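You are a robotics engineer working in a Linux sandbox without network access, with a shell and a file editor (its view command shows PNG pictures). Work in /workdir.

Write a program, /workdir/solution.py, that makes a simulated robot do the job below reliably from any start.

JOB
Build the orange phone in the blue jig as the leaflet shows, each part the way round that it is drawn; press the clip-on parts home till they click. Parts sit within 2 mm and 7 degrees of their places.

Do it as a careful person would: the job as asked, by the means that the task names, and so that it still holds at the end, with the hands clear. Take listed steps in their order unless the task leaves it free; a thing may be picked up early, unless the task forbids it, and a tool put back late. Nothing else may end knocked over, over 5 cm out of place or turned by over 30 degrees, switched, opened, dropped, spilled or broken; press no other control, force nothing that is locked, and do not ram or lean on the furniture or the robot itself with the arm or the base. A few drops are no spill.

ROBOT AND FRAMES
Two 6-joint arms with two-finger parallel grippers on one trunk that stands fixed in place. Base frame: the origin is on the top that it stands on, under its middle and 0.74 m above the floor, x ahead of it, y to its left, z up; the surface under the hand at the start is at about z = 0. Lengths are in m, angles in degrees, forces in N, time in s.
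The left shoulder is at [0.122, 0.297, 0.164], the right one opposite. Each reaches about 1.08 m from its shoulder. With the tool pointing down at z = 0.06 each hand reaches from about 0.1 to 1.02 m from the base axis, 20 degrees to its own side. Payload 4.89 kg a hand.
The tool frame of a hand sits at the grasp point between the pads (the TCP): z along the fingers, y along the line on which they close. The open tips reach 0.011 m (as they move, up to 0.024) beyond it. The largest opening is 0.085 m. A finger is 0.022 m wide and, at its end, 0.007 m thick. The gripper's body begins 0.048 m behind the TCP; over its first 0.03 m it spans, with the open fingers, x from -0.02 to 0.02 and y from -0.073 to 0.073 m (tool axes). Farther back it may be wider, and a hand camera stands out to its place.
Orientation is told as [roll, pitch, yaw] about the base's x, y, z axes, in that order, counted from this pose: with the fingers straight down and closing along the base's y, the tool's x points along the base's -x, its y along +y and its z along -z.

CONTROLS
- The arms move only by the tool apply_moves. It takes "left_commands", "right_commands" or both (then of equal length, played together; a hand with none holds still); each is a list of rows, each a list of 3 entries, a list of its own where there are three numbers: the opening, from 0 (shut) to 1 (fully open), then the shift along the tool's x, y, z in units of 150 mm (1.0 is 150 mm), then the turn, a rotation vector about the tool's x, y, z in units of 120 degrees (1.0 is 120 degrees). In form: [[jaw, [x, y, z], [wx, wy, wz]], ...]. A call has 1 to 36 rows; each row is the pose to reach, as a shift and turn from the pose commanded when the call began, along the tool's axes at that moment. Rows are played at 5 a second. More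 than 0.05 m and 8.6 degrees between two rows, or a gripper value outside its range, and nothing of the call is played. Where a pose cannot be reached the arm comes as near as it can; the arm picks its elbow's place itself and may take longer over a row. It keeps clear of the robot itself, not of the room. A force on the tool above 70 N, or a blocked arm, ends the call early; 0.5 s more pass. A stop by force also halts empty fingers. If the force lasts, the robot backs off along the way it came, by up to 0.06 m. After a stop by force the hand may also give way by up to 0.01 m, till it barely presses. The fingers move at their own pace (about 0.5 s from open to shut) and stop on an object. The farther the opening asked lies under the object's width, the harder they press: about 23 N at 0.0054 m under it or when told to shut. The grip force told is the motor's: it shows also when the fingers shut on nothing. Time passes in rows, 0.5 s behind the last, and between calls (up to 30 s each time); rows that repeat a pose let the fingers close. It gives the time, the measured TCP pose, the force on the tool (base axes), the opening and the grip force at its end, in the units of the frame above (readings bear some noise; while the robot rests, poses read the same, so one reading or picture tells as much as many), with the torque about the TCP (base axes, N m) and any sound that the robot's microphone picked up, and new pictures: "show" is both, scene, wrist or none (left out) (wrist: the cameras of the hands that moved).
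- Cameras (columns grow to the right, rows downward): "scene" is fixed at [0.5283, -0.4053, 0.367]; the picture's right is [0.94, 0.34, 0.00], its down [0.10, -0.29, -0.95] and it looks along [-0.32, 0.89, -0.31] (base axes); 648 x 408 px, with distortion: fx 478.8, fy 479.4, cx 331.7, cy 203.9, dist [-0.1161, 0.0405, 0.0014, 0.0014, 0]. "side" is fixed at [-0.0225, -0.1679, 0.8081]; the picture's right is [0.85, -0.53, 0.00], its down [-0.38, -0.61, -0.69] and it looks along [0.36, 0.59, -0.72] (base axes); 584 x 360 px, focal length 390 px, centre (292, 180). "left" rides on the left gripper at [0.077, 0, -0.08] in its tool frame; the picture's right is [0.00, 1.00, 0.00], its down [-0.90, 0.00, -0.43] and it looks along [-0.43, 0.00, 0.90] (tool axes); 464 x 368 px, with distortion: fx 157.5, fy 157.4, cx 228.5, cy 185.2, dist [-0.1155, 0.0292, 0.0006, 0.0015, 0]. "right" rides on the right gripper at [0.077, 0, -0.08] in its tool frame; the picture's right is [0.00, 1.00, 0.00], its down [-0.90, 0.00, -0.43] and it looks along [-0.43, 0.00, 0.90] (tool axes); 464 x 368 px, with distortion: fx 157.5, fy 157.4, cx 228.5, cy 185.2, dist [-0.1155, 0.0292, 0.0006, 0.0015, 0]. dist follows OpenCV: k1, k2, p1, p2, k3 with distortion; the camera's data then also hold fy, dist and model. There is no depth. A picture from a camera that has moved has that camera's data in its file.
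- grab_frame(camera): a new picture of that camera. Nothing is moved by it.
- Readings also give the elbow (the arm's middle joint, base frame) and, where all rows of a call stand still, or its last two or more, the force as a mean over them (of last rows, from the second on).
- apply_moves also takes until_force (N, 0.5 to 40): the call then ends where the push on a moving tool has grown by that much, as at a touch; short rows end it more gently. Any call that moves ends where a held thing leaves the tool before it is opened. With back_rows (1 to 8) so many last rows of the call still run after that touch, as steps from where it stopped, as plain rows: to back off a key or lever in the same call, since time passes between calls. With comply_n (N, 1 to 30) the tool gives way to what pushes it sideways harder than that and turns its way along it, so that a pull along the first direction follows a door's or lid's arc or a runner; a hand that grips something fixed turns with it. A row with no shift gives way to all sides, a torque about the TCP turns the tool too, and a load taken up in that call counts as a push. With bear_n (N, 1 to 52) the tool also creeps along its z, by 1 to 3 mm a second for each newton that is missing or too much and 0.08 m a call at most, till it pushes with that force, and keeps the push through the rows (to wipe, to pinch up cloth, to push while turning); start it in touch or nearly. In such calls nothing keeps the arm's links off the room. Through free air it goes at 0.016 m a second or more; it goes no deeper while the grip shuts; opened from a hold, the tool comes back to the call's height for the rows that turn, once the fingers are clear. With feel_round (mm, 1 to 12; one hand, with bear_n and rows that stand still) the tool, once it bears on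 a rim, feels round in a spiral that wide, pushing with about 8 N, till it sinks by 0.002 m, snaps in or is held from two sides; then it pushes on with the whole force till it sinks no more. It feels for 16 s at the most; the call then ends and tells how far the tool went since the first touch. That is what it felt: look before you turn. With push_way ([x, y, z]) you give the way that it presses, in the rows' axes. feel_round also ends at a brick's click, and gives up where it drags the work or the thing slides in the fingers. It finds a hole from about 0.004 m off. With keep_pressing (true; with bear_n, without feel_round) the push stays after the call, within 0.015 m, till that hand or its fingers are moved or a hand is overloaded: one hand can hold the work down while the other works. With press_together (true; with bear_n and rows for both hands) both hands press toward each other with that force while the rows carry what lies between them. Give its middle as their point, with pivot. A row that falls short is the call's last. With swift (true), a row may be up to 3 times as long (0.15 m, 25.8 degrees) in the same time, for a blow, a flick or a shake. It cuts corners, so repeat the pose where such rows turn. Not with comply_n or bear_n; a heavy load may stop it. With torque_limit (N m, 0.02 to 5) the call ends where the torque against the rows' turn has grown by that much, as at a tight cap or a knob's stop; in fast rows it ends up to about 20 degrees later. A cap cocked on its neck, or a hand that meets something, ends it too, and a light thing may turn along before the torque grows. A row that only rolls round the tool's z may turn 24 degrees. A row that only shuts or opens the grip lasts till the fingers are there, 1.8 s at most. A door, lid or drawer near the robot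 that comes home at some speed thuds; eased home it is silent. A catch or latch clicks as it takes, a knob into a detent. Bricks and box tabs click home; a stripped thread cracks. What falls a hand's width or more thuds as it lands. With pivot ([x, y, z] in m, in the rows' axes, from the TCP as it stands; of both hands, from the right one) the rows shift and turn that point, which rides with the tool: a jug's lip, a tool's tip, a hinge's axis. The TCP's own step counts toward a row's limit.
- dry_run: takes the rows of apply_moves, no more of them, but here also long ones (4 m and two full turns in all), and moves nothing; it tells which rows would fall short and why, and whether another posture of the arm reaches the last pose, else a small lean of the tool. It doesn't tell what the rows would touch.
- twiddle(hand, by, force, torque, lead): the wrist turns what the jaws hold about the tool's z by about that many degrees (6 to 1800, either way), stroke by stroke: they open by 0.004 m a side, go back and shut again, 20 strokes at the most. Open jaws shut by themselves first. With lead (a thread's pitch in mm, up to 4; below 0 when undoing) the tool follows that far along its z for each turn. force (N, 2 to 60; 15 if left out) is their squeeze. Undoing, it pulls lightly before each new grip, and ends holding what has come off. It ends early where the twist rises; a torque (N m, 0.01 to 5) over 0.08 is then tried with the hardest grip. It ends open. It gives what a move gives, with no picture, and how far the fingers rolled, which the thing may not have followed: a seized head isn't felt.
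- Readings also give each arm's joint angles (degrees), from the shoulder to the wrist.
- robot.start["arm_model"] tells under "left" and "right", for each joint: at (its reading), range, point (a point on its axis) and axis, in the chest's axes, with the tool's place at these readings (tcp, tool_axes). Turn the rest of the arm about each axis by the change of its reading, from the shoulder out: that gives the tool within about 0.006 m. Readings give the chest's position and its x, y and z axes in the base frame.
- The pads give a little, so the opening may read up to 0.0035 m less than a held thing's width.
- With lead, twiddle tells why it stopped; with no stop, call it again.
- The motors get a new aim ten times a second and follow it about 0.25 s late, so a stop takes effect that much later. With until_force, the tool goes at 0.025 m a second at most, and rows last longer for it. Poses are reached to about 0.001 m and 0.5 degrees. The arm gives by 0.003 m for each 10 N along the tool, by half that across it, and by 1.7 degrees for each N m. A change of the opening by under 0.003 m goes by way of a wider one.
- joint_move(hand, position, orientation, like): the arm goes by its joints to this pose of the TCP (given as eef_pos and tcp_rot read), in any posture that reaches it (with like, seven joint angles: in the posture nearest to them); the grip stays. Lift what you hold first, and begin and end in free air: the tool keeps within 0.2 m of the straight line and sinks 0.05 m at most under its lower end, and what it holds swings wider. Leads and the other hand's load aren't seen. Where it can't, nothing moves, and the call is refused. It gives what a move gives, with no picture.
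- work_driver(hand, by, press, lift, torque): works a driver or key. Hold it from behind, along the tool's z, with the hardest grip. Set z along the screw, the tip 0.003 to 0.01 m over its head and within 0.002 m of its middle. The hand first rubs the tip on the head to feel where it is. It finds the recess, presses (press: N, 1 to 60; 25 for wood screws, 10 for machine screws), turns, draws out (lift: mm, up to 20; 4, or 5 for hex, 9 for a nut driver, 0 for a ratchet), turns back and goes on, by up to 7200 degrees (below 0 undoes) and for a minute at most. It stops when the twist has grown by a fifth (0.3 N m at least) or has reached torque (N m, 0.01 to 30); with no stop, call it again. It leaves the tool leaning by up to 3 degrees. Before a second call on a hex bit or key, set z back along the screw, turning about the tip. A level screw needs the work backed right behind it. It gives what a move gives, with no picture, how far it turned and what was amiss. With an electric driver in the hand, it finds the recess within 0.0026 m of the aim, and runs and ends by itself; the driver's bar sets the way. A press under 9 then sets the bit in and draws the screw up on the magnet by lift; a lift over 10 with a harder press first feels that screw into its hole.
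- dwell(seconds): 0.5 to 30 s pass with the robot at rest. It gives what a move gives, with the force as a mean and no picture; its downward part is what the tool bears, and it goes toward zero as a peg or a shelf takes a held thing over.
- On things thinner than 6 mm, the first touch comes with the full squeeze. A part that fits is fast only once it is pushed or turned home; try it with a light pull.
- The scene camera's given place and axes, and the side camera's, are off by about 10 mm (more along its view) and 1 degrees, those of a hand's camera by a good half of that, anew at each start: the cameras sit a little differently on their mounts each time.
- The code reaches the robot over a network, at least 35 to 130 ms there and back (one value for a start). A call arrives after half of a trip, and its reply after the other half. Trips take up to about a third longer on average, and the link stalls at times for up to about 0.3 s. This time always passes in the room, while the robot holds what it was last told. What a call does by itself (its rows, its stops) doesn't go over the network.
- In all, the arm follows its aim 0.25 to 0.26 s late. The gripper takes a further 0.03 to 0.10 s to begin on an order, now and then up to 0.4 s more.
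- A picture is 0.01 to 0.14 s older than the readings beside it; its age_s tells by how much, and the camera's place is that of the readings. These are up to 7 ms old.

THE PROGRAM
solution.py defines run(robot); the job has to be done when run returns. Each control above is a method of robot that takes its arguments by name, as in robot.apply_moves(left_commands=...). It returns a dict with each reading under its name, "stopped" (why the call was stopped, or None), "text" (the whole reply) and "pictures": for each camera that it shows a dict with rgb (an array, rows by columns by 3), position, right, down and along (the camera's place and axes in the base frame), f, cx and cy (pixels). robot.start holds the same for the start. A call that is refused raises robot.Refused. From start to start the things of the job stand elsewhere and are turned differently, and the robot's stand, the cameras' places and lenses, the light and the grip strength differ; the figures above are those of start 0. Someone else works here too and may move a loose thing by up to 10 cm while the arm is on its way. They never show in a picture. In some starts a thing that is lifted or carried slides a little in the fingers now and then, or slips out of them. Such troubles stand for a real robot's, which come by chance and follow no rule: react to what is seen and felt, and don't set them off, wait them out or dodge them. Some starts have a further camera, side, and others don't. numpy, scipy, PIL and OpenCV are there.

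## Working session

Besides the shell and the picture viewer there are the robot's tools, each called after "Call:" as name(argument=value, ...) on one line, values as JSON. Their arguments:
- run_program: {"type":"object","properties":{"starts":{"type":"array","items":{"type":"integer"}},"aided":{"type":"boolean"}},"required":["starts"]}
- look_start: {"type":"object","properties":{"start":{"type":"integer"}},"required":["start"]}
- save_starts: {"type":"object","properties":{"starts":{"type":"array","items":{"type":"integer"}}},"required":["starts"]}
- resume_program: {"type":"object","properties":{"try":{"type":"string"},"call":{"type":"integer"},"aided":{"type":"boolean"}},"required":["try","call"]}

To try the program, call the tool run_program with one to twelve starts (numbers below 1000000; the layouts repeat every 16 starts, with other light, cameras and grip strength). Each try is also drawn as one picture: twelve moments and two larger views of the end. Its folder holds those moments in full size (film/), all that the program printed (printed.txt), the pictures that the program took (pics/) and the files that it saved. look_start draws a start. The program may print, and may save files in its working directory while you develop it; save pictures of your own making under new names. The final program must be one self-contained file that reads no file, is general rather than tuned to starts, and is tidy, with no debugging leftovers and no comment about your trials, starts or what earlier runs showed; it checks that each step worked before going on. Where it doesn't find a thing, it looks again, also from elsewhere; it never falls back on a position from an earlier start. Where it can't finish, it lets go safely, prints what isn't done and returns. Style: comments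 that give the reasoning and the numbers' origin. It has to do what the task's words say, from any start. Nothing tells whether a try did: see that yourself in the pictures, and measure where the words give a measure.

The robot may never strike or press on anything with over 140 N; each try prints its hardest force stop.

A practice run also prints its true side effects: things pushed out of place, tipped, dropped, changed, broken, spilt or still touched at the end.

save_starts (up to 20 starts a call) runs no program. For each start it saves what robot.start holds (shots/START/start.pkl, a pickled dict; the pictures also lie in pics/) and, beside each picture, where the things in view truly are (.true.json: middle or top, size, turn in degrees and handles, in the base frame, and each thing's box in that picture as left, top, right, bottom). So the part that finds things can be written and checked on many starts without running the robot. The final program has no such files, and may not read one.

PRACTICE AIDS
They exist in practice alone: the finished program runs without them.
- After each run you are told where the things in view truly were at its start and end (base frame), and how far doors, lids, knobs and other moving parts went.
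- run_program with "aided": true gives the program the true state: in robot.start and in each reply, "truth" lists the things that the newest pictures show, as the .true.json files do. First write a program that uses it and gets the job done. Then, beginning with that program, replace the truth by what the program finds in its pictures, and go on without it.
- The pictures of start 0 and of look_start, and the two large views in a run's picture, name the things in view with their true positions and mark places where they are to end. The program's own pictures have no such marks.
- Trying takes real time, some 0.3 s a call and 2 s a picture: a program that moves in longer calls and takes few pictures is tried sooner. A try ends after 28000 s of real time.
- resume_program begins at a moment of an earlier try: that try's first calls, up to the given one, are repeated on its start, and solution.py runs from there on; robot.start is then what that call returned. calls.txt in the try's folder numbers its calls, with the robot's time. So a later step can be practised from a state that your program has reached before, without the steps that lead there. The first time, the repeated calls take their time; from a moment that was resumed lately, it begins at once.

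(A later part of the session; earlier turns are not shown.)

```bash
cd /workdir && wc -l src/* && cat src/80_work.py | sed -n 1,420p
```

```text
    80 src/00_head.py
   112 src/10_view.py
    62 src/20_room.py
   232 src/30_fit.py
   155 src/35_parts.py
    80 src/38_search.py
   215 src/40_kin.py
   257 src/50_rig.py
   141 src/60_grips.py
   368 src/70_find.py
   559 src/80_work.py
  2261 total


# ----------------------------------------------------------------------------------------------
# Choosing how to take a part
# ----------------------------------------------------------------------------------------------
UNDER_PEDESTAL = 0.005      # a pedestal is 7 mm high, so the tips may reach this far below a part on it
FERRY = 4.0                 # the cost of setting a part down on the way, to take it anew
# A tumbled part is righted by leaning the hand over with it. At these leans the camera, on one side, and
# the cable's plug, on the other, still pass over the trays.
STEEPEST = (-32, 48)


def alikes(pose, part, seat):
    """The poses that look the same as this one. The first is turned least from the seat, as it was laid out."""
    poses = [pose @ Frame(R=turn_z(turn)) for turn in range(0, 360, part.symmetry or 30)]
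    return sorted(poses, key=lambda alike: abs(wrap(alike.yaw - seat.yaw)))


def cluttered(view, plan):
    """The share of the ground under an open finger that is taken up, for the finger that is worse off."""
    tips = plan.pose(plan.grip.tips)[:, 2].min() - plan.hand.bench
    on_bench = tips < (TRAY_TOP / 2 if plan.grip.by_feel else TRAY_TOP + SKIM / 2)
    spots = [plan.tool([0, side * (plan.grip.width / 2 + PLAY + 0.004), fingertip(plan.grip.width)]) for side in BOTH]
    return max(taken_up(view, Frame(spot, turn_z(plan.tool.yaw)), (13, 5), 2 * MM, on_bench) for spot in spots)


def awkwardness(hand, tools, opening):
    """For each tool frame the cost of working there; infinite where the arm cannot come, or not from above."""
    gaps = np.minimum(hand.room_for(tools, opening), hand.room_for([tool.shifted(0.04 * UP) for tool in tools], opening))
    stretch = np.linalg.norm([tool.p[:2] - SHOULDER[:2] * [1, SIDE[hand.side]] for tool in tools], axis=1)
    # Leaned over, the hand has to keep its camera and its plug over the trays, and higher over the phone.
    ends = np.array([tool([CAMERA_ON_TOOL, PLUG_ON_TOOL]) for tool in tools])
    over_phone = np.all(np.abs(hand.phone.inverse()(ends)[..., :2]) < [0.1, 0.06], -1)
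    fits = (gaps > 2 * MM) & np.all(ends[..., 2] > 0.044 + 0.016 * over_phone, -1) & [tool.tilt < 49 for tool in tools]
    # Within the last 0.014 m the robot's own model of its body may be stricter than this one.
    tight = 40 * np.maximum(0, 0.02 - gaps) + 250 * np.maximum(0, 0.014 - gaps) + 2 * (gaps < 0.005)
    return np.where(fits, tight + 4 * np.maximum(0, stretch - 0.7), np.inf)


class Plan:
    """A hand takes a part that lies so with this grip, and brings it to its seat or, as a ferry, aside.

    lean: the hand's lean when it lets go. blind: the part is only hoped to stick up as far as this pose.
    """

    def __init__(self, cost, hand, stance, pose, grip, play, blind):
        self.cost, self.hand, self.stance, self.pose, self.grip, self.play = cost, hand, stance, pose, grip, play
        self.tool, self.ferry, self.lean, self.blind = pose @ grip.tool, False, grip.lean, blind

    def as_ferry(self, cost, lean):
        plan = copy(self)
        plan.cost, plan.ferry, plan.lean = self.cost + self.grip.weakness + cost, True, lean
        return plan

    def rolled(self, lean):
        """How the part is turned, in its own axes, when the hand leans over to this lean."""
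        return self.grip.tool.R @ turn_by([0, lean - self.grip.lean, 0]) @ self.grip.tool.R.T

    def righting(self):
        """The ferry that turns a tumbled part farthest toward face up and lets it fall least."""
        def askew(lean):
            return np.degrees(np.arccos(np.clip(self.rolled(lean)[2] @ self.stance.shape.face, -1, 1)))

        lean = min(STEEPEST, key=askew)
        gain, upward = askew(self.lean) - askew(lean), self.rolled(lean)[2]
        fall = max(0, np.min(self.stance.shape.points @ upward) - np.min(self.grip.tips @ upward))
        # It tips over from 30 degrees on if it stands on a side, from 75 if it lies face down. With less
        # it is only brought to where the hand has more room.
        if gain < 0.42 * askew(self.lean):
            return self.as_ferry(2 * FERRY, self.lean)
        return self.as_ferry(0.3 * fall / MM - 0.08 * gain, lean)


class Planner:
    """Finds the next part and the best way to take it; what was tried before is tried last."""

    def __init__(self, finder):
        self.finder, self.part = finder, finder.wanted[0]
        self.hands = [hand for hand in finder.rig.hands.values() if hand.phone]
        self.grips = {self.part: seating_grips(self.part, finder.built)}
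        self.last_seen, self.view, self.tried = None, None, []
        self.facing = np.zeros(3)       # where the part's face pointed when it was last let go

    def takings(self, hand, stance, pose):
        """Plans with the best grips of each kind for which the fingers have room where the part lies."""
        if stance not in self.grips:
            self.grips[stance] = all_grips(stance, (0, 22, -22, *STEEPEST))
        in_phone, floor = hand.phone.inverse() @ pose, pose(stance.shape.points)[:, 2].min()
        by_jig = self.finder.on_jig(pose.p, stance.shape.reach + 0.015)
        raised = floor - hand.bench > (TRAY_TOP + PEDESTAL_TOP) / 2
        # Under a thin part there may be room down to the bench; on the jig the relief tells.
        floor = max(floor - UNDER_PEDESTAL, hand.bench + SKIM) if stance.thin or self.finder.on_jig(pose.p) else floor + SKIM
        kinds = {}
        for grip in self.grips[stance]:
            # Pressing on a part that stands on its pedestal would tip it off.
            if (raised and not self.tried) if grip.by_feel else pose(grip.tips)[:, 2].min() < floor - 0.1 * MM:
                continue
            for play in (PLAY, RELEASE)[:1 + by_jig]:
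                lack = grip.lack(self.finder.relief, in_phone, play) if by_jig else 0.0
                # What lies against a wall or another part is often tilted, and stands higher than it seems.
                blind = lack > grip.spare
                cost = (2 * FERRY + 0.5 * lack / MM if blind else 2 * lack / MM) + (play < PLAY)
                if not (blind and (grip.lean or grip.by_feel)):
                    plan = Plan(cost, hand, stance, pose.shifted(blind * lack * UP), grip, play, blind)
                    kinds.setdefault(grip.kind, []).append(plan)
        for_seat = [min(plans, key=lambda plan: plan.cost + plan.grip.cost) for plans in kinds.values()]
        for_ferry = [min(plans, key=lambda plan: plan.cost + plan.grip.weakness) for plans in kinds.values()]
        return list(dict.fromkeys(for_seat + for_ferry))

    def drawbacks(self, plan, view):
        """The cost of the way there, of things seen under the fingers and of repeating an earlier try."""
        hand, tool = plan.hand, plan.tool
        cost = 0.3 * np.linalg.norm(tool.p - hand.tool.p) + abs(wrap(tool.yaw - hand.tool.yaw)) / 900
        # The fingers of a handle grip may stand on the part itself.
        if view and not self.finder.on_jig(tool.p):
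            cost += (2 if plan.grip.by_feel else 8) * cluttered(view, plan)
        for earlier in self.tried:
            if np.linalg.norm(earlier.tool.p - tool.p) < 0.04:
                cost += 2 * (tool.R[:, 1] @ earlier.tool.R[:, 1]) ** 4
                cost += 2 * (earlier.hand is hand and tool.R[:, 0] @ earlier.tool.R[:, 0] > 0.9)
        return cost

    def plans(self, hand, seen):
        """All the ways in which this hand can take the part as it is seen."""
        seat, cheapest, takings, found = hand.phone @ self.part.place, self.grips[self.part][0], [], []
        for index, pose in enumerate(alikes(seen.pose, seen.stance, seat)):
            for plan in self.takings(hand, seen.stance, pose):
                plan.cost += 0.5 * bool(index)
                takings.append(plan)
        ferry = cheapest.cost - cheapest.weakness + FERRY * (1 + sum(plan.ferry for plan in self.tried))
        # What is not clearly seen to lie face up after a fall gets a better look on the bare bench first.
        unsure = self.finder.astray and not self.part.thin and seen.agreed < SURE
        for width in {plan.grip.width for plan in takings}:
            batch = [plan for plan in takings if plan.grip.width == width]
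            tools = [plan.tool for plan in batch] + [seat @ plan.grip.tool for plan in batch]
            for plan, here, at_seat in zip(batch, *awkwardness(hand, tools, width + 2 * PLAY).reshape(2, -1)):
                if here == np.inf:
                    continue
                plan.cost += here + self.drawbacks(plan, seen.view)
                if seen.stance is not self.part:
                    found.append(plan.righting())
                    continue
                found.append(plan.as_ferry(ferry, plan.lean))
                plan.cost += plan.grip.cost + at_seat + 5 * FERRY * unsure
                found += [plan] * bool(at_seat < np.inf and not plan.blind)
        return found

    def prospect(self, pose):
        """What it would cost to bring the part straight to its seat from this pose."""
        plans = [plan for hand in self.hands for plan in self.plans(hand, Sighting(self.part, pose))]
        return min((plan.cost for plan in plans if not plan.ferry), default=99)

    def best(self, plans):
        """The cheapest of these plans for which the other arm can get out of the way."""
        for plan in sorted(plans, key=lambda plan: plan.cost)[:40]:
            hand, ends = plan.hand, [plan.tool] + [plan.hand.phone @ self.part.place @ plan.grip.tool] * (not plan.ferry)
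            hull = hand_hull(plan.grip.width + 2 * plan.play)
            if all(hand.other.parks(posture(hand.side, [end, end.shifted(0.05 * UP)], hull)[0]) for end in ends):
                return plan
        return None

    def choose_at(self, point, yaw):
        """The plan for the part near this point, or None if it is not there.

        The hand that takes it has to measure it itself; which hand is best may change with what is seen.
        """
        hands, seen = list(self.hands), {}
        latest = Sighting(self.part, Frame([*point[:2], 0.03 if self.finder.on_jig(point) else PEDESTAL_TOP], turn_z(yaw)))
        while hands:
            plans = [plan for hand in hands for plan in self.plans(hand, seen.get(hand, latest))]
            for plan in plans:
                plan.cost += 0.7 * (plan.hand not in seen)
            plan = self.best(plans)
            if plan and plan.hand in seen:
                return plan
            if seen and not plan:
                break
            hand = plan.hand if plan else max(hands, key=lambda hand: SIDE[hand.side] * point[1])
            try:
                latest = seen[hand] = self.finder.inspect(hand, self.part, point)
            except Trouble as trouble:
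                print(f"  {trouble}")
                hands.remove(hand)
                continue
            if not latest:
                return None
            # On a side it looks the same either way round, but it cannot have turned about by itself.
            if (latest.pose.R @ latest.stance.shape.face)[:2] @ self.facing[:2] < -0.5:
                latest.pose = latest.pose @ Frame(R=turn_z(180))
            self.last_seen, self.view, point = latest.lead, latest.view, latest.lead[0]
        if seen:
            raise Trouble("no hand can take it from where it lies")
        return None

    def choose(self):
        for point, yaw in self.finder.whereabouts(self.part, self.last_seen):
            plan = self.choose_at(point, yaw)
            if plan:
                return plan
        return None


# ----------------------------------------------------------------------------------------------
# Building the phone
# ----------------------------------------------------------------------------------------------
SQUEEZE = 0.005         # the opening asked for lies this far under the part's width, which gives about 20 N
DRAG = 0.03             # the tips slide on a part that they drag, so it follows for about a third of this
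ATTEMPTS = 14           # righting a part that fell face down takes about four


def holds(hand, grip):
    """A held part keeps the pads within about 1 mm of its width."""
    return -1.5 * MM < hand.opening - grip.width < 1.8 * MM


def confirm(hand, grip):
    if not holds(hand, grip):
        raise Trouble(f"the fingers stand {hand.opening / MM:.1f} mm apart instead of {grip.width / MM:.1f}")


class Fitter:
    """Brings the next part from wherever it is to its place in the phone."""

    def __init__(self, finder):
        self.rig, self.finder, self.part, self.planner = finder.rig, finder, finder.wanted[0], Planner(finder)
        self.held = None        # the part's pose in the tool's axes while it is carried
        self.doubted = None     # a pose that the last look before the grip did not confirm
        self.touched = False    # whether this attempt has come near enough to shift the part
        self.judged = False     # whether it has been checked in its seat since it was last taken
        self.misses, self.dragged = 0, []       # grips in a row that did not get it; the ways it was dragged
        self.heard = 0          # how many clicks came before this attempt

    @property
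    def clicked(self):
        """Whether a clip has snapped in during this attempt, and none has popped out since."""
        return self.rig.clicks[self.heard:][-1:] == [CLICKS["snap"]]

    def sight(self, plan):
        """A last look from just above the part, since someone may have moved it meanwhile."""
        now = Sighting(plan.stance, *fit([plan.hand.look()], plan.stance.shape, plan.pose, "xy", SOFTS[1:]))
        print(f"  hover {(plan.pose.inverse() @ now.pose).p / MM} expl {now.agreed:.2f}")  #D
        # From here steel can look just like the tray, so a place that was measured twice is believed.
        twice = self.doubted and np.linalg.norm(self.doubted.p - plan.pose.p) < 0.002
        if not twice and (now.agreed < 0.1 or np.linalg.norm(now.pose.p - plan.pose.p) > 0.003):
            self.doubted = plan.pose
            self.planner.tried.remove(plan)
            raise Trouble("it does not show where it was seen")

    def reach_down(self, plan):
        """Lets the open fingers down beside the part; returns how much higher than expected it lies."""
        hand, out = plan.hand, plan.pose.R[:, 2]
        if plan.grip.by_feel:
            # A handle is 1.8 to 3 mm high, so the tips are pressed on the ground round it.
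            hand.settle(hand.lower(plan.tool.shifted(0.003 * out), out, TRAY_TOP), (0.8, 0.5, 1.0))
            for _ in range(2):
                if hand.force[2] < 0.8:
                    hand.bear(2, 10)
            hand.bear(8, 6)
            return hand.tool.p - plan.tool.p
        # What has fallen may lie on a tray although it seemed to lie on the bench.
        tool = hand.lower(plan.tool, out, TRAY_TOP + MM if self.finder.astray else 1.2 * MM)
        hand.settle(tool, (0.8, 0.6, 0.25))
        return tool.p - plan.tool.p

    def pick(self, plan):
        hand, grip, out = plan.hand, plan.grip, plan.pose.R[:, 2]
        hand.jaw = min(hand.jaw, grip.width + 2 * plan.play)     # the fingers open only where they have room
        hand.travel(plan.tool.shifted(0.018 * out), [plan.tool])
        hand.jaw = grip.width + 2 * plan.play
        self.sight(plan)
        self.touched, self.misses = True, self.misses + 1
        higher = self.reach_down(plan)
        # Closing centres the part between the pads and turns it square to them.
        held, wanted = hand.tool.inverse() @ plan.pose.shifted(higher @ out * out), grip.tool.inverse()
        held, down = Frame([held.p[0], wanted.p[1], held.p[2]], wanted.R), hand.aim
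        # Shut in one go, the tips may ride over a low edge. The gripper makes no step under 3 mm.
        steps = [1.6 * MM] * (grip.by_feel and plan.play == PLAY) + [-1.5 * MM, -SQUEEZE]
        hand.set_jaw(*(grip.width + step for step in steps))
        print(f"  grip s{self.finder.stances(self.part).index(plan.stance)} c{grip.closing} l{grip.lean}>{plan.lean} feel {grip.by_feel} play {plan.play / MM} tips {grip.tips[:, 2].min() / MM:.1f} up {higher[2] / MM:.1f} short {grip.short / MM:.1f} cost {plan.cost:.1f} ferry {plan.ferry} {hand.side}: w {(hand.opening - grip.width) / MM:.1f} f {hand.reading('gripper_force')} {hand.force}")  #D
        # What has fallen may lie askew, and any hold will do to bring it onto the bare bench. On the jig,
        # though, something narrower may be another part.
        narrowest = grip.width if self.finder.on_jig(plan.pose.p) else hand.jaw + 2 * MM
        makeshift = self.finder.astray and not holds(hand, grip) and narrowest < hand.opening < 2 * plan.stance.shape.reach
        if makeshift:
            plan.grip = grip = copy(grip)
            grip.width = hand.opening
        confirm(hand, grip)
        start = hand.tool if grip.by_feel else down
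        stopped = hand.rows([start.shifted(height * MM * out) for height in (1.5, 4, 4, 4, 4)])
        print(f"  lift {hand.force}")  #D
        # No part weighs 1 N; a tray or the phone that came along would pull with 2 N or more.
        if hand.force[2] < -1.8:
            hand.rows([start])
            raise Trouble("it does not come up by itself")
        self.held, corners = held, np.abs(plan.stance.shape.points).max(0)
        hand.load = [[*held(corners * [i, j, 0]), 0.005] for i, j in CORNERS]
        if stopped or hand.rise(0.019, out):
            raise Trouble("it is lost on the way up")
        self.check_hold(plan)
        self.misses = 0
        if makeshift and not plan.ferry:
            raise Trouble("it is not held as planned")

    def drag(self, plan):
        """Draws a part that the fingers do not get round into the open, with the shut tips on its top."""
        hand, options = plan.hand, []
        top, outline = plan.pose(plan.stance.presses.mean(0)), plan.stance.shape.points @ plan.pose.R.T
        for heading, turn in product(range(0, 360, 30), (90, -90)):
            way, across, _ = turn_z(heading).T
            ahead = Frame(plan.pose.p + (np.max(outline @ way) + DRAG / 2 + 2 * MM) * way, turn_z(heading))
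            cost = 10 * taken_up(self.planner.view, ahead, (15, int(np.ptp(outline @ across) / 2 / MM) + 6), 2 * MM, False)
            # Only the fingers' rear end stands on the part, so that they keep off what lies behind it.
            tool = nip_frame(top + 0.008 * way, heading + turn, 0, 0.0)
            cost += awkwardness(hand, [tool, tool.shifted(DRAG * way)], 0.0).max() + abs(wrap(tool.yaw - hand.tool.yaw)) / 900
            options.append((cost + sum(way @ earlier > 0.8 for earlier in self.dragged), tool, way))
        _, tool, way = min(options, key=lambda option: option[0])
        self.dragged.append(way)
        hand.jaw, self.misses = 0.0, 0
        hand.travel(tool.shifted(0.018 * UP), [tool])
        hand.lower(tool.shifted(0.005 * UP))
        hand.bear(2, 22)
        print(f"  drag {way} {(hand.tool.p - tool.p) / MM} {hand.force}")  #D
        if hand.tool.p[2] > tool.p[2] + 2.5 * MM:
            raise Trouble("the fingers land on something higher")
        start = hand.aim
        hand.rows([start.shifted(step * way) for step in np.linspace(0, DRAG, 13)], bear_n=2)
        print(f"  dragged {(hand.tool.p - tool.p) / MM} {hand.force}")  #D
        hand.rise(0.02)

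    def check_hold(self, plan):
        """Makes sure that the part is still between the pads and has not slid along them."""
        hand = plan.hand
        view = hand.look()
        confirm(hand, plan.grip)
        expected = view.tool @ self.held
        pose, (compared,) = fit([view], plan.stance.shape, expected, "yx"[plan.grip.closing // 90 % 2], SOFTS[1:])
        slid = np.linalg.norm(pose.p - expected.p)
        print(f"  in hand {(expected.inverse() @ pose).p / MM} expl {compared.explained:.2f} w {(hand.opening - plan.grip.width) / MM:.1f} f {hand.reading('gripper_force')}")  #D
        # This one slanted view, half hidden by the fingers, is good to about 2 mm. A ferry can do with more.
        if compared.explained > 0.4 and slid > 2.5 * MM and not plan.ferry:
            self.held = view.tool.inverse() @ pose
            raise Trouble(f"it has slid by {slid / MM:.1f} mm in the fingers")

    def set_down(self, plan, goal, hover, seating=False):
        """Lets the held part down onto what is under the goal pose, from this height on by feel, and lets go."""
        hand, tool = plan.hand, goal @ self.held.inverse()
        hand.travel(tool.shifted((hover + 0.012) * UP), [tool])
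        if seating:
            self.check_hold(plan)
            hand.settle(hand.lower(tool.shifted(hover * UP)), (0.3, 0.3, 0.8))
        else:
            hand.settle(hand.lower(tool.shifted(hover * UP), UP, hover), (0.8, 0.8, 1.2))
        confirm(hand, plan.grip)
        hand.bear(2, int(1.5 * hover / MM) + 5)     # at 2 N it creeps 0.7 mm a row
        if hand.force[2] < 0.8:
            hand.bear(2, 5)
        print(f"  down {(hand.tool @ self.held).p / MM - goal.p / MM} {hand.force} {self.rig.clicks[self.heard:]}")  #D
        self.let_go(plan, RELEASE if seating else PLAY)
        self.finder.astray = False
        hand.rise(hover + 0.012)

    def let_go(self, plan, play):
        pose = plan.hand.tool @ self.held
        self.planner.last_seen, self.planner.facing = Sighting(plan.stance, pose).lead, pose.R @ plan.stance.shape.face
        self.held, plan.hand.load = None, []
        plan.hand.set_jaw(plan.grip.width + 2 * play)

    def aside(self, plan):
        """A pose in which the part can be set down and taken again, turned to suit the next grip."""
        hand, shape, rolled = plan.hand, plan.stance.shape, Frame()
        if plan.grip.below_foot and self.finder.stands(hand, plan):
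            # The tips would meet the bench first, so it goes back where it was. Turned by 20 degrees, it
            # still overhangs its pedestal where the pads take it.
            choices = [[plan.pose @ Frame(R=turn_z(turn)) for turn in ((20, -20) if plan.ferry else (0,))]]
        else:
            rolled = Frame(R=plan.rolled(np.clip(plan.lean, *STEEPEST)))
            lowest = rolled(np.vstack([shape.points, plan.grip.tips]))[:, 2].min()
            choices = ([Frame(spot - lowest * UP, turn_z(hand.phone.yaw + turn)) for turn in range(0, 360, 45)]
                       for spot in self.finder.bare_spots(hand, shape.reach + 0.025))
        for rests in choices:
            tools = [rest @ rolled @ plan.grip.tool for rest in rests]
            costs = awkwardness(hand, tools, plan.grip.width + 2 * PLAY)
            for index, (rest, tool) in enumerate(zip(rests, tools)):
                costs[index] += abs(wrap(tool.yaw - plan.tool.yaw)) / 900
                if plan.stance is self.part and costs[index] < np.inf:
                    costs[index] += self.planner.prospect(rest)
            if costs.min() < np.inf:
                return rests[costs.argmin()] @ rolled
        raise Trouble("there is no spot to set it down on")

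    def check_seat(self, hand, view):
        """Sees whether the part lies in its place; returns where the phone shows."""
        part = self.part
        phone, _ = fit([view], assembly(self.finder.built + [part]), hand.phone, "xyZ", SOFTS[1:])
        phone = phone if np.linalg.norm(phone.p - hand.phone.p) < 2 * MM else hand.phone
        seat = phone @ part.place
        pose, (compared,) = fit([view], part.shape, seat, "xy" + "Z" * bool(part.symmetry), SOFTS[1:])
        off = seat.inverse() @ pose
        print(f"  placed {off.p[:2] / MM} {off.yaw:.1f} expl {compared.explained:.2f}; phone {(hand.phone.inverse() @ phone).p[:2] / MM} {(hand.phone.inverse() @ phone).yaw:.2f} {self.rig.clicks[self.heard:]}")  #D
        # One view tells a small part's turn to some degrees only, and dark parts hardly show against the
        # phone. The touch that follows tells more surely; this look keeps it from crushing a stray part.
        if compared.explained > 0.35 and (np.linalg.norm(off.p) > 2 * MM or abs(off.yaw) > 10) and not self.clicked:
            raise Trouble(f"it lies {np.linalg.norm(off.p) / MM:.1f} mm and {abs(off.yaw):.0f} degrees off its place")
        return phone

    def come_over(self, hand, options):
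        """Brings the shut fingertips to 5 mm over the best of these press tools, and returns that one."""
        costs, tools = zip(*[(cost, hand.phone @ tool) for cost, tool in options])
        costs += awkwardness(hand, tools, 0.0) + [abs(wrap(tool.yaw - hand.tool.yaw)) / 300 for tool in tools]
        hand.jaw = 0.0
        for tool in [tools[index] for index in np.argsort(costs)[:4] if costs[index] < np.inf]:
            try:
                hand.travel(tool.shifted(0.018 * UP), [tool])
                hand.settle(hand.lower(tool.shifted(0.005 * UP)), (0.8, 0.8, 1.2))
                return tool
            except Trouble as trouble:
                print(f"  pressing another way: {trouble}")
                hand.rise(0.015)
        raise Trouble("the fingers cannot get over it")
```

```bash
cd /workdir && sed -n 420,560p src/80_work.py
```

```text
    def press(self, hand):
        """Feels the part's height with the shut fingertips, and presses it till it is home."""
        part = self.part
        for spot in part.presses:
            tool = self.come_over(hand, press_tools(part, spot, self.finder.relief))
            hand.bear(2, 13)
            # The clips take 5 to 16 N. What is still high at 10 N stands on something, and is not forced.
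            for force, highest in ((5, 3.5 * MM), (10, MM), (18, MM), (26, MM)):
                hand.bear(force, 4)
                proud = (hand.tool.p - tool.p)[2]
                print(f"  press {hand.force[2]:.0f}N: {proud / MM:.2f} {self.rig.clicks[self.heard:]}")  #D
                home = self.clicked and force >= 10 if part.clips else proud < MM
                if home or not -2 * MM < proud < highest:
                    break
            hand.rise(0.02)
            # The walls of the pockets are 2 mm high, and the arm reads heights to about 0.5 mm.
            if not self.clicked and not -1.4 * MM < proud < MM:
                raise Trouble(f"its top feels {proud / MM:+.1f} mm off its height")
        clicked, due = self.clicked, sum(each.clips for each in [*self.finder.built, part])
        self.press_others(hand, due)
        if part.clips and not clicked and sum(self.rig.clicks) < due:
            raise Trouble("it does not click")

    def press_others(self, hand, due):
        """After a clip has popped out, presses the parts that still lie open till so many clips are in."""
        relief = Relief([*self.finder.built, self.part])
        for part, spot in [(part, spot) for part in self.finder.built[::-1] if part.clips for spot in part.presses]:
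            open_above = relief.under(part.place(spot), 2 * MM).max() < part.place(spot)[2] + 1.5 * MM
            if open_above and CLICKS["pop"] in self.rig.clicks and sum(self.rig.clicks) < due:
                self.come_over(hand, press_tools(part, spot, relief))
                for force, rows in ((2, 13), (8, 4), (16, 4)):
                    hand.bear(force, rows)
                print(f"  pressed {part.name} again {hand.force} {self.rig.clicks[self.heard:]}")  #D
                hand.rise(0.02)

    def recover(self, plan):
        """After a trouble: what is still held is set down where it can be taken again, and the hand comes up."""
        hand = plan.hand
        if self.touched:
            self.finder.astray = self.finder.upset = True
        try:
            if self.held:
                hand.hold(2)        # empty fingers need this long to shut
                confirm(hand, plan.grip)
                self.set_down(plan, self.aside(plan), 0.006)
        except Trouble as trouble:
            print(f"  {trouble}")
            if self.held:
                hand.hold(2)
                for _ in range(4):      # what is still held goes down onto whatever lies under it
                    if plan.grip.width - hand.opening < 1.5 * MM and hand.force[2] < 0.8:
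                        hand.bear(2, 36)
                self.let_go(plan, RELEASE)
        if hand.jaw < hand.opening - MM:
            hand.set_jaw(hand.opening + 2 * RELEASE)
        if hand.tool.p[2] < TRAVEL_HEIGHT - 0.01:
            hand.rise(0.03)

    def attempt(self, plan):
        """One go at the part. Returns whether it is home."""
        hand, part = plan.hand, self.part
        seat, self.heard, self.touched = hand.phone @ part.place, len(self.rig.clicks), False
        in_phone = covers(FRAME, hand.phone.p, hand.phone.yaw, plan.pose.p)
        if self.misses > 1 and not in_phone and not self.finder.stands(hand, plan):
            self.drag(plan)
            return False
        off = offset(alikes(plan.pose, plan.stance, seat)[0], seat)
        off *= [1, 1, 0.5, 0, 0, part.shape.reach * bool(part.symmetry)]
        if plan.stance is not part or np.linalg.norm(off) > 1.5 * MM or self.judged:      # else it fell into its seat
            self.planner.tried.append(plan)
            goal = self.aside(plan) if plan.ferry else seat
            self.judged = False
            self.pick(plan)
            if plan.ferry:
                self.set_down(plan, goal, 0.006)
                return False
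            self.set_down(plan, seat, max(part.shape.height + MM, plan.grip.short + 3 * MM), seating=True)
        self.judged = self.touched = True
        view = self.rig.look_at(seat([0, 0, part.shape.level]), CLOSE + 0.3 * part.shape.reach, hands=[hand])
        phone = self.check_seat(hand, view) if view else hand.phone
        self.press(hand)
        # The frame has 0.5 mm of play in the jig, and one view measures it to about 0.3 mm.
        change = offset(phone, hand.phone) * (0.4 if self.finder.built else 1)
        for each in self.planner.hands:
            each.phone = nudged(each.phone, change)
        return True

    def fit_in(self):
        """Brings the part home, trying again from wherever it then is. Returns the hand that did it, or None."""
        for _ in range(ATTEMPTS):
            plan = None
            try:
                plan = self.planner.choose()
                if not plan:
                    print(f"  the {self.part.name} is not to be found")
                    break
                if self.attempt(plan):
                    return plan.hand
            except Trouble as trouble:
                print(f"  {self.part.name}: {trouble}")
                if plan:
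                    self.recover(plan)
                    if self.part.clips and self.clicked:    # it is fast, and must not be pulled at
                        return plan.hand
        return None


def withdraw(rig):
    """Lets go of anything still held, and takes both hands up and away from the work."""
    for hand in rig.hands.values():
        try:
            if hand.jaw < hand.opening - MM:
                hand.set_jaw(hand.opening + 2 * RELEASE)
            if hand.tool.p[2] < TRAVEL_HEIGHT:
                hand.rise(0.03)
            for height in (0.25, 0.18):
                goal = hand.tool.shifted((height - hand.tool.p[2]) * UP)
                path = hand.tool.p[2] < height - 0.03 and hand.path_to(goal)
                if path:
                    hand.follow(path)
        except Trouble as trouble:
            print(f"  {trouble}")


def run(robot):
    rig = Rig(robot)
    finder = Finder(rig)
    try:
        finder.start()
        # Later parts would cover a missing one, so the work ends at the first that does not go in.
        while finder.wanted and (hand := Fitter(finder).fit_in()):
            finder.tick_off(hand)
            print(f"{finder.built[-1].name}: in place" + ", clicked home" * finder.built[-1].clips)
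    except Trouble as trouble:
        print(f"stopping: {trouble}")
    withdraw(rig)
    undone = [part.name for part in finder.wanted]
    undone += ["a clip that has popped out"] * (sum(rig.clicks) < sum(part.clips for part in finder.built))
    print("Not done: " + ", ".join(undone) if undone else "The phone is built.")
```

```bash
cd /workdir && cat src/70_find.py
```

```text
# ----------------------------------------------------------------------------------------------
# Finding the jig and the parts
# ----------------------------------------------------------------------------------------------
CLOSE = 0.135                   # the nearest view that keeps the fingertips 0.04 m over the bench
DOUBTFUL, SURE = 0.3, 0.62      # a look-alike explains up to half of a close view, the right part more
TRAY_TOP, PEDESTAL_TOP = 5.8 * MM, 12.8 * MM        # over the bench, by touch


class Sighting:
    """A part as views show it. stance is the part itself if it lies face up, else one of its tumbled."""

    def __init__(self, stance, pose, compared=(), view=None):
        self.stance, self.pose, self.compared, self.view = stance, pose, compared, view

    @property
    def agreed(self):
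        return np.mean([c.explained for c in self.compared] or [1.0])

    @cached_property
    def merit(self):
        return (self.agreed + np.mean([c.likeness for c in self.compared])) / 2

    @property
    def lead(self):
        """Where to look for it again: its point and its yaw, as a search gives them."""
        return np.array([*self.pose.p[:2], SEARCH_LEVEL]), self.pose.yaw


def measure(views, stance, point, yaw, levels):
    """The sighting of a part that the first view shows at this point with about this yaw.

    Pictures tell a small part's height only to a few mm, so it is put on one of the levels (height,
    head start) that it can lie on, unless it clearly fits better askew or higher up.
    """
    shape, eye = stance.shape, views[0].camera.p
    turn, softs = "Z" * bool(stance.symmetry), SOFTS if stance.long else SOFTS[1:]
    tries = []
    for foot, head_start in levels:
        top = eye + (point - eye) * (eye[2] - foot - shape.level) / (eye[2] - point[2])
        for flip in (0, 180) if stance.symmetry == 360 else (0,):
            seen = Sighting(stance, *fit(views, shape, Frame(top - shape.level * UP, turn_z(yaw + flip)), "xy" + turn, softs))
            tries.append((seen.merit + head_start, seen))
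    _, seen = max(tries, key=lambda entry: entry[0])
    level = seen.pose
    loose = Sighting(stance, *fit(views, shape, level, "xyz" + turn, softs))
    if loose.merit > seen.merit + 0.08 and loose.pose.p[2] > level.p[2] + 1.5 * MM:
        seen = loose
    # A long part may lie with one end or side on the edge of a tray, on the jig or on another part.
    for index, (x, y) in enumerate([(0, 0), (12, 0), (-12, 0), (0, 10), (0, -10)] * stance.long):
        if not index or DOUBTFUL / 2 < seen.agreed < SURE:
            guess = level @ Frame([0, 0, 0.004 * bool(index)], turn_by([x, y, 0]))
            loose = Sighting(stance, *fit(views, shape, guess, "xyzXYZ", softs))
            if loose.merit > seen.merit + 0.03 and (loose.pose.tilt > 1.5 or loose.pose.p[2] > level.p[2] + 1.5 * MM):
                seen = loose
    return seen


def lacks_marks(view, seen):
    """Whether a view lacks the lenses or the vent holes by which this part's face differs from its back."""
    def patches(mark, size, step):
        return np.array([view.plan(seen.pose @ Frame(top.mean(0)), (size, size), step)[0]
                         for top, _, colour in seen.stance.shape.solids if colour == mark])

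    if "lens" in seen.stance.shape.colours:     # its blue tint is 0.15 or more, that of black about 0
        return np.percentile(tint(patches("lens", 7, MM))[..., 1], 80, axis=(1, 2)).max() < 0.07
    if "vent" in seen.stance.shape.colours:     # even blurred, it is 1.5 % darker than the metal 1.25 mm round it
        shades = np.log([blur(patch.mean(-1), 1.0) + 10 for patch in patches("vent", 15, 0.25 * MM)])
        round_it = np.min([shades[:, i:i + 5, j:j + 5] for i, j in ((0, 5), (10, 5), (5, 0), (5, 10))], 0)
        return (round_it - shades[:, 5:10, 5:10]).mean(0).max() < 0.012
    return False


def covers(shape, centre, yaw, point, margin=3 * MM):
    """Whether the point lies on a shape with this centre and yaw, or within the margin round it."""
    return bool(np.all(np.abs((point - centre) @ turn_z(yaw))[:2] < np.abs(shape.points[:, :2]).max(0) + margin))


def taken_up(view, patch, size, step, on_bench):
    """The share of a patch of ground that is seen to bear something or, if it is to be bench, to be a tray."""
    image, valid = view.plan(patch, size, step)
    strange = strangeness((image @ COLOUR_AXES).transpose(2, 0, 1)) > 35 ** 2
    return np.mean(valid & (strange | on_bench & (tint(image)[..., 0] > -0.17)))


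def jig_marks(view, jig):
    """How clearly the red arrow and the white lettering lie where they do on a jig with this pose.

    Either may have a part on it. The camera may still sit 0.01 m off, hence the wide windows.
    """
    image, _ = view.plan(jig.shifted(JIG.level * UP), (200, 128), MM)
    arrow = np.percentile(tint(image[:24, 52:76])[..., 0], 95)
    across = np.log(image[55:145, :32, 0] + 4).mean(0)
    lettering = np.max(across[6:-6] - np.maximum(across[:-12], across[12:]))
    return max(arrow, 0) + max(lettering, 0)


class Finder:
    """Knows the bench from the hand cameras' pictures."""

    def __init__(self, rig):
        self.rig = rig
        self.overview = [hand.take_in(rig.reply["pictures"][side]) for side, hand in rig.hands.items()]
        self.side_wall, self.back_wall, self.leaflet = survey_room(rig.room, self.overview, 0.018)
        self.jig, self.leads, self.known = None, {}, {}
        self.built, self.wanted, self.relief = [], list(PARTS), Relief([])
        self.upset = False      # whether anything has fallen, so that parts may lie any way up
        self.astray = False     # whether the next part lies where it fell, or where it did not go in
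        self.record = None      # a view of the whole jig from before that part was fetched

    def tick_off(self, hand):
        """This hand has put the next part in the phone."""
        self.built.append(self.wanted.pop(0))
        self.relief, self.astray = Relief(self.built), False
        self.record = self.rig.look_at(self.jig.p, 0.2, hands=[hand]) or self.record
        self.rig.highest = max(self.rig.highest, JIG_PAD * MM + self.built[-1].place.p[2] + self.built[-1].shape.height)

    def survey(self, spacing=0.19, shift=0.0):
        """Views of the whole bench, from the side wall to 1.1 m from it; beyond that lies another job."""
        columns = self.side_wall - np.arange(0.13 + shift, 1.1, spacing)
        rows = np.arange(0.15 + shift / 2, self.back_wall - 0.05, spacing)
        views = []
        for point in [np.array([x, y, 0]) for i, y in enumerate(columns) for x in rows[::(-1) ** i]]:
            x, y, _ = self.leaflet.inverse()(point)
            if x < 0 or abs(y) > 0.21:
                views.append(self.rig.look_at(point, 1.25 * spacing))
        return [view for view in views if view]

    def hits(self, views, shape, symmetry):
        """Where the views show something like the shape, the likeliest first: (score, point, yaw)."""
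        found = []
        for view in views:
            for score, point, yaw in search(view, shape, symmetry, 4):
                # Slanted views show the sides too, which the search does not draw.
                score -= 0.15 * (np.linalg.norm((point - view.camera.p)[:2]) / view.camera.p[2]) ** 2
                if score > 0.1 and self.side_wall - point[1] < 1.15 and not self.rig.room.hides(view.camera.p, point):
                    found.append((score, point, yaw))
        found.sort(key=lambda hit: -hit[0])
        return [hit for i, hit in enumerate(found) if all(np.linalg.norm(hit[1] - other[1]) > 0.02 for other in found[:i])]

    def sort_out(self, views):
        """For each part still wanted, the places to look for it. A place goes first to the part most like it;
        large parts have a head start, since a mark on one can look like a small part."""
        stances = [(stance, self.wanted[0]) for stance in self.stances(self.wanted[0])]
        stances += [(part, part) for part in self.wanted[1:]]
        hits = [(hit, part) for stance, part in stances for hit in self.hits(views, stance.shape, stance.symmetry)
                if not covers(FRAME, self.jig.p, self.jig.yaw, hit[1])]
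        taken, leads = {}, {part: [] for part in self.wanted}
        for (score, point, yaw), part in sorted(hits, key=lambda entry: -entry[0][0] - 6 * entry[1].shape.reach):
            if part not in taken and not any(covers(other.shape, *place, point) for other, place in taken.items()):
                taken[part] = (point, yaw)
                leads[part].insert(0, (point, yaw))
            elif score > 0.18:
                leads[part].append((point, yaw))
        return leads

    def start(self):
        """Finds the jig, then each hand measures the bench's height, its camera's mount and the jig's place."""
        for shift in (0.0, 0.09):
            self.overview += self.survey(shift=shift)
            for _, point, _ in self.hits(self.overview, JIG, 360)[:2]:
                if self.jig_near(point):
                    for hand in self.rig.hands.values():
                        self.touch_pad(hand)
                        self.calibrate(hand)
                    self.side_wall, self.back_wall, self.leaflet = survey_room(self.rig.room, self.overview, 0.01)
                    self.leads = self.sort_out(self.overview[2:])
                    return
        raise Trouble("the jig is not to be seen")

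    def jig_near(self, point):
        """Whether a closer view shows the jig near this point, and which way round it lies."""
        view = self.rig.look_at(point, 0.2)
        for score, point, yaw in self.hits([view], JIG, 360)[:1] if view else []:
            ends = [Frame([*point[:2], 0], turn_z(yaw + turn)) for turn in (0, 180)]
            marks = [jig_marks(view, end) for end in ends]
            print(f"  jig {score:.2f} ends", np.round(marks, 2))  #D
            if score > 0.35 and abs(marks[0] - marks[1]) > 0.3:
                self.jig = ends[int(np.argmax(marks))]
        return self.jig is not None

    def touch_pad(self, hand):
        """The bench's height as this arm reads it, by a light touch on the jig's pad."""
        hand.jaw = 0.0
        tools = [self.jig @ nip_frame([x, 0, JIG_PAD * MM + 0.008], closing, 0, 0.0)
                 for x in (0, 0.04, -0.04) for closing in (0, 90, 180, 270)]
        tools = [tool for tool, gap in zip(tools, hand.room_for(tools)) if gap > MARGIN]
        for tool in sorted(tools, key=lambda tool: abs(wrap(tool.yaw - hand.tool.yaw)))[:3]:
            try:
                hand.travel(tool.shifted(0.02 * UP))
                hand.look()
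                hand.go(tool)
            except Trouble as trouble:
                print(f"  touching elsewhere: {trouble}")
                continue
            hand.bear(2, 20)
            hand.bear(3, 4)
            bench = hand.tool.p[2] - fingertip(0) - JIG_PAD * MM
            print(f"  {hand.side} touch {bench / MM:.2f} {hand.force}")  #D
            hand.rise(0.02)
            if abs(bench) < 3 * MM:     # the robot stands on the bench, so anything else was not the pad
                hand.bench = bench
                return

    def calibrate(self, hand):
        """Turning the hand between views of the jig tells the camera's offset from the jig's."""
        views = []
        for distances in ((0.15, 0.19), (0.21, 0.17)):
            for index, roll in enumerate((-150, -90, -30, 30, 90, 150)):
                yaw = SIDE[hand.side] * (posture(hand.side, [tool_frame(self.jig.p, 0)])[2][0] + roll)
                point = self.jig([(-0.04, 0.04, 0)[index % 3], 0, 0.01])
                view = self.rig.look_at(point, distances[index % 2], yaw=yaw, hands=[hand])
                views += [view] if view else []
            if len(views) >= 3:
                pose, explained = calibrate(views, JIG, Frame([*self.jig.p[:2], hand.bench], self.jig.R))
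                print(f"  {hand.side} mount", (hand.mount.error.p / MM).round(2), turn_of(hand.mount.error.R).round(2), (pose.p / MM).round(2), round(pose.yaw, 2), np.round(explained, 2))  #D
                if np.median(explained) > 0.4:      # a good fit explains about 0.6
                    self.jig, self.record = pose, views[-1]
                    hand.phone, hand.mount.known = pose.shifted(JIG_PAD * MM * UP), True
                    return
                hand.mount.error = Frame()
        print(f"  the {hand.side} hand gets no good views of the jig, and is left out")

    def stances(self, part):
        return [part] + part.tumbled * self.upset

    def whereabouts(self, part, last_seen):
        """Places to look for a part, ever more widely: (point, yaw). Places known to hold another are left out."""
        def open_leads(leads):
            others = [other for other in self.wanted if other is not part]
            return (lead for lead in leads if not any(
                covers(other.shape, *self.known[other], lead[0]) for other in others if other in self.known))

        leads = [last_seen] if last_seen else []
        leads += open_leads(([self.known[part]] if part in self.known else []) + self.leads[part][:4])
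        if last_seen and self.on_jig(last_seen[0], 0.04):
            yield from self.newcomers(part)
        yield from open_leads(lead for lead in leads[:1 if last_seen else 2] if not (last_seen and self.on_jig(lead[0])))
        if leads:
            # It may have been moved by 0.1 m. The fingers hide one side, so the hand turns and looks again.
            views = [self.rig.look_at(leads[0][0], 0.21)]
            if views[0]:
                hand = self.rig.hands[views[0].side]
                views.append(self.rig.look_at(leads[0][0], 0.21, yaw=views[0].tool.yaw, hands=[hand]))
            yield from open_leads(self.sort_out([view for view in views if view])[part][:2])
        yield from open_leads(leads[1 if last_seen else 2:])
        for spacing, shift in ((0.19, 0.09), (0.14, 0.0)):
            self.overview = self.survey(spacing, shift)
            self.leads = self.sort_out(self.overview)
            yield from open_leads(self.leads[part][:4])

    def newcomers(self, part):
        """Leads to what has fallen on the jig. Among the phone's own parts a search would go wrong, but a
        second picture from the place of the record shows what is new."""
        hand, size = self.rig.hands[self.record.side], np.array([211, 125])
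        hand.jaw, patch = min(self.record.opening, FULL_OPENING), hand.phone.shifted(0.008 * UP)
        try:
            hand.travel(self.record.tool)
        except Trouble as trouble:
            print(f"  {trouble}")
            return
        (before, shown), (after, shows) = [view.plan(patch, size, MM) for view in (self.record, hand.look())]
        change = blur(np.log((after + 20) / (before + 20)), 1.0) * (shown & shows)[..., None]
        change = np.linalg.norm((change - blur(change, 15 + part.shape.reach / MM)) @ COLOUR_AXES, axis=-1)
        change = blur(np.minimum(change, 0.4), 0.4 * part.shape.reach / MM)
        row, column = np.unravel_index(change.argmax(), size)
        print(f"  change {change.max():.2f} median {np.median(change):.2f} at {(patch([*([row, column] - size // 2) * MM, 0]) / MM).round()}")  #D
        if change.max() > 0.15:      # shadows and glints stay under this
            yield patch([*([row, column] - size // 2) * MM, 0]), 0.0

    def on_jig(self, point, margin=0.0):
        return covers(JIG, self.jig.p, self.jig.yaw, point, margin)

    def at_level(self, point):
        """The point, at about the height of the face of a part that lies there."""
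        if not self.on_jig(point):
            return np.array([*point[:2], SEARCH_LEVEL])
        ground = np.median(self.relief.under(self.jig.inverse()(point), 0.008))
        return np.array([*point[:2], self.jig.p[2] + JIG_PAD * MM + ground + 0.005])

    def levels(self, hand, stance, point):
        """The heights at which a part's foot can be at this point, each with its head start in the choice."""
        if self.on_jig(point):
            heights = self.relief.under(hand.phone.inverse()(point), 0.6 * stance.shape.reach)
            heights = {*np.round(np.percentile(heights, (25, 60, 90), method="nearest"), 3)}
            return [(hand.phone.p[2] + height, 0) for height in heights]
        # Taken too high, a part is only missed; taken too low, the pads hold its pedestal and lift the tray.
        return [(hand.bench, 0), (hand.bench + TRAY_TOP, 0), (hand.bench + PEDESTAL_TOP - stance.shape.sag, 0.05)]

    def match(self, hand, views, stance, point, within):
        """The sightings of a part with this stance, if two close views show something like it near the point."""
        found = []
        for pair in (views, views[::-1]):
            for score, place, yaw in search(pair[0], stance.shape, stance.symmetry, 1, point, within, self.on_jig(point)):
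                # The sheen on a large part, or things under its ends, spoil the score but not the fit.
                if score > (0.03 if stance.long else 0.22) and all(seen.agreed < SURE for seen in found):
                    if not self.rig.room.hides(pair[0].camera.p, place):
                        found.append(measure(pair, stance, place, yaw, self.levels(hand, stance, place)))
        return sorted((seen for seen in found if min(seen.agreed, seen.merit) > DOUBTFUL), key=lambda seen: -seen.agreed)[:1]

    def stands(self, hand, seen):
        """Whether the part is seen on a pedestal."""
        return abs(seen.pose.p[2] - hand.bench - PEDESTAL_TOP + seen.stance.shape.sag) < 0.2 * MM

    def recognise(self, hand, views, part, point):
        """The sighting of the part in two close views of this point, or None."""
        # What slips from the fingers lands up to 0.035 m from them.
        within = 0.004 + 0.5 * part.shape.reach if self.on_jig(point) else 0.045 if self.astray else 0.025
        found = self.match(hand, views, part, point, within)
        if not any(self.stands(hand, seen) and seen.agreed > 0.45 * self.astray for seen in found):
            for stance in self.stances(part)[1:]:
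                found += [seen for seen in self.match(hand, views, stance, point, within) if seen.merit > 0.45]
        print(f"  {hand.side} seen", *[f"[{self.stances(part).index(s.stance)}: {(s.pose.p / MM).round(1)} {s.pose.yaw:.0f} tilt {s.pose.tilt:.1f} {s.agreed:.2f} {s.merit:.2f}]" for s in found])  #D
        # A face with faint marks looks like a back; most things land face up.
        face_up = [seen for seen in found if seen.stance is part]
        head_start, rivals = -0.07 if all(lacks_marks(view, seen) for seen in face_up for view in views) else 0.03, []
        for seen in sorted(found, key=lambda seen: -seen.merit - head_start * (seen in face_up)):
            built = not part.long and any(np.linalg.norm(hand.phone(other.place.p) - seen.pose.p) < 3 * MM
                                          for other in self.built)
            rivals += [] if self.on_jig(seen.pose.p) else self.rivals(hand, views, part, seen)
            if not built and not any(covers(other.shape, *self.known[other], seen.pose.p) for other in rivals):
                seen.view = views[0]
                return seen
        return None

    def rivals(self, hand, views, part, seen):
        """The other part, if any, that explains a sighting better: a look-alike, or a larger one with such a mark."""
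        for other in self.wanted:
            larger = other.long and not part.long and not self.stands(hand, seen)
            if other is not part and (larger or seen.agreed < SURE or seen.stance is not part):
                for rival in self.match(hand, views, other, self.at_level(seen.pose.p), max(0.025, other.shape.reach)):
                    better = rival.agreed > min(seen.agreed, 0.5 if larger else 1)
                    if better and covers(other.shape, *rival.lead, seen.pose.p):
                        print(f"  that is the {other.name} {rival.agreed:.2f} {rival.merit:.2f}")  #D
                        self.known[other] = rival.lead
                        return [other]
        return []

    def inspect(self, hand, part, point):
        """Looks for the part near this point, from above and from the side."""
        distance, point = CLOSE + 0.4 * part.shape.reach, self.at_level(point)
        above = self.rig.look_at(point, distance, hands=[hand])
        if not above:
            raise Trouble(f"the {hand.side} hand gets no view of {point.round(3)}")
        # A second view from 30 degrees to the side gives the height, and is free of the metals' glare.
        ray = unit(above.camera.p - point)
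        aside = above.tool.R[:, 1] * (-1 if ray @ above.tool.R[:, 1] > 0 else 1)
        views = [above, self.rig.look_at(point, distance, unit(ray + 0.58 * aside), hands=[hand]) or above]
        return self.recognise(hand, views, part, point)

    def bare_spots(self, hand, radius):
        """Places with nothing but bench within this radius, as a fresh view confirms; near the jig first."""
        step, size, middle = 0.005, (121, 161), Frame([0.4, self.jig.p[1], hand.bench])
        green, seen = bench_maps(self.overview, middle, size, step)
        room = step * cv2.distanceTransform(np.pad(green > 0.7 * seen, 1).astype(np.uint8), cv2.DIST_L2, 3)[1:-1, 1:-1]
        spots = [middle([*(cell - np.array(size) // 2) * step, 0]) for cell in np.argwhere(room > radius)]
        # An upright tool has the most freedom from 0.33 m off both shoulders on.
        spots.sort(key=lambda spot: np.linalg.norm(spot - self.jig.p) + 5 * sum(
            max(0, 0.33 - np.linalg.norm(spot[:2] - SHOULDER[:2] * [1, side])) for side in BOTH))
        for _ in range(4):
            view = spots and self.rig.look_at(spots[0], CLOSE + radius, hands=[hand])
            if view:
                if hand.load:
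                    view.hide([ball[:3] + ball[3] * np.array(way) for ball in hand.load for way in product(BOTH, repeat=3)])
                if taken_up(view, Frame(spots[0]), (25, 25), radius / 15, True) < 0.03:
                    yield spots[0]
            spots = [spot for spot in spots if np.linalg.norm(spot - spots[0]) > 0.06]
```

```bash
cd /workdir && grep -n "== battery" -A 200 runs/045_start95/log.txt | cut -c1-260 | head -90; ls runs/045_start95 runs/045_start95/film
```

```text
241:== battery: call 655 t 1100 cpu 76
242-battery: in place
243-      T lies [442. 118.  13.] yaw -82.0 tilt 0 z [0.012, 0.014] asked [442. 118.] jig [-183.  111.] call 661
244-  left seen [0: [442.4 116.7  11.5] 98 tilt 0.0 0.51 0.65]
245-  hover [0.02 0.12 0.  ] expl 0.55
246-  grip s0 c0 l0>0 feel False play 4.0 tips -1.6 up 0.0 short 4.9 cost -1.1 ferry False left: w 0.7 f 15.5 [0.02 0.24 0.1 ]
247-  lift [0.19 0.27 0.58]
248-  in hand [-0.  -0.3  0. ] expl 0.77 w 0.7 f 15.3
249-      T in hand [-0.6 -0.2  1.4] yaw 0 tilt 1
250-  in hand [ 0.   -0.29  0.  ] expl 0.39 w 0.7 f 14.4
251-      T in hand [-1.1 -0.6  1. ] yaw -0 tilt 0
252-  down [-0.45  0.    4.33] [-0.25  0.09  1.36] []
253-  placed [ 0.34 -0.35] 6.4 expl 0.67; phone [-0.   -0.27] 0.06 []
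254-      T placed [ 0.3  0.5 -1.6] yaw 6 tilt 0
255-  press 3N: 0.40 []
256-  press 9N: -0.30 [1]
257-  press 4N: 0.10 [1]
258-  press 9N: -0.10 [1]
259-== link strip: call 694 t 1160 cpu 80
260-link strip: in place, clicked home
261-  left seen [0: [264.  -99.8   3.5] 165 tilt 8.0 0.80 0.71]
262-  hover [-0.25  0.11 -0.  ] expl 0.72
263-  grip s0 c90 l-12>-12 feel False play 4.0 tips 2.8 up 0.0 short 0.0 cost -1.8 ferry False left: w -0.2 f 15.6 [-0.08  0.01  0.06]
264-  lift [-0.03 -0.16  0.15]
265-  in hand [-0.68 -0.    0.  ] expl 0.72 w -0.2 f 15.0
266-  in hand [-0.7  0.  -0. ] expl 0.37 w -0.2 f 15.7
267-  down [ 0.34 -0.01  6.78] [0.04 0.07 1.55] []
268-  placed [0.11 0.63] -0.5 expl 0.53; phone [0.37 0.24] -0.02 []
269-  press 5N: 4.04 []
270-  large bracket: its top feels +4.0 mm off its height
271-  change 0.35 median 0.08 at [268. -93.  23.]
272-  left seen
273-  left seen
274-  right seen
275-  right seen
276-  right seen
277-  right seen
278-  right seen
279-  right seen
280-  right seen
281-  left seen
282-  right seen
283-  the large bracket is not to be found
284-== large bracket: call 859 t 1530 cpu 193
285-Not done: large bracket, small bracket, fingerprint reader, back cover, camera cover
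runs/045_start95:
calls.txt
ck.pkl
film
film.png
log.txt
looks.pkl
pics
printed.txt
replies.pkl
solution.py
views.pkl

runs/045_start95/film:
00_0s.png
01_43s.png
02_103s.png
03_156s.png
04_247s.png
05_344s.png
06_534s.png
07_732s.png
08_902s.png
09_1055s.png
10_1317s.png
11_1540s.png
```

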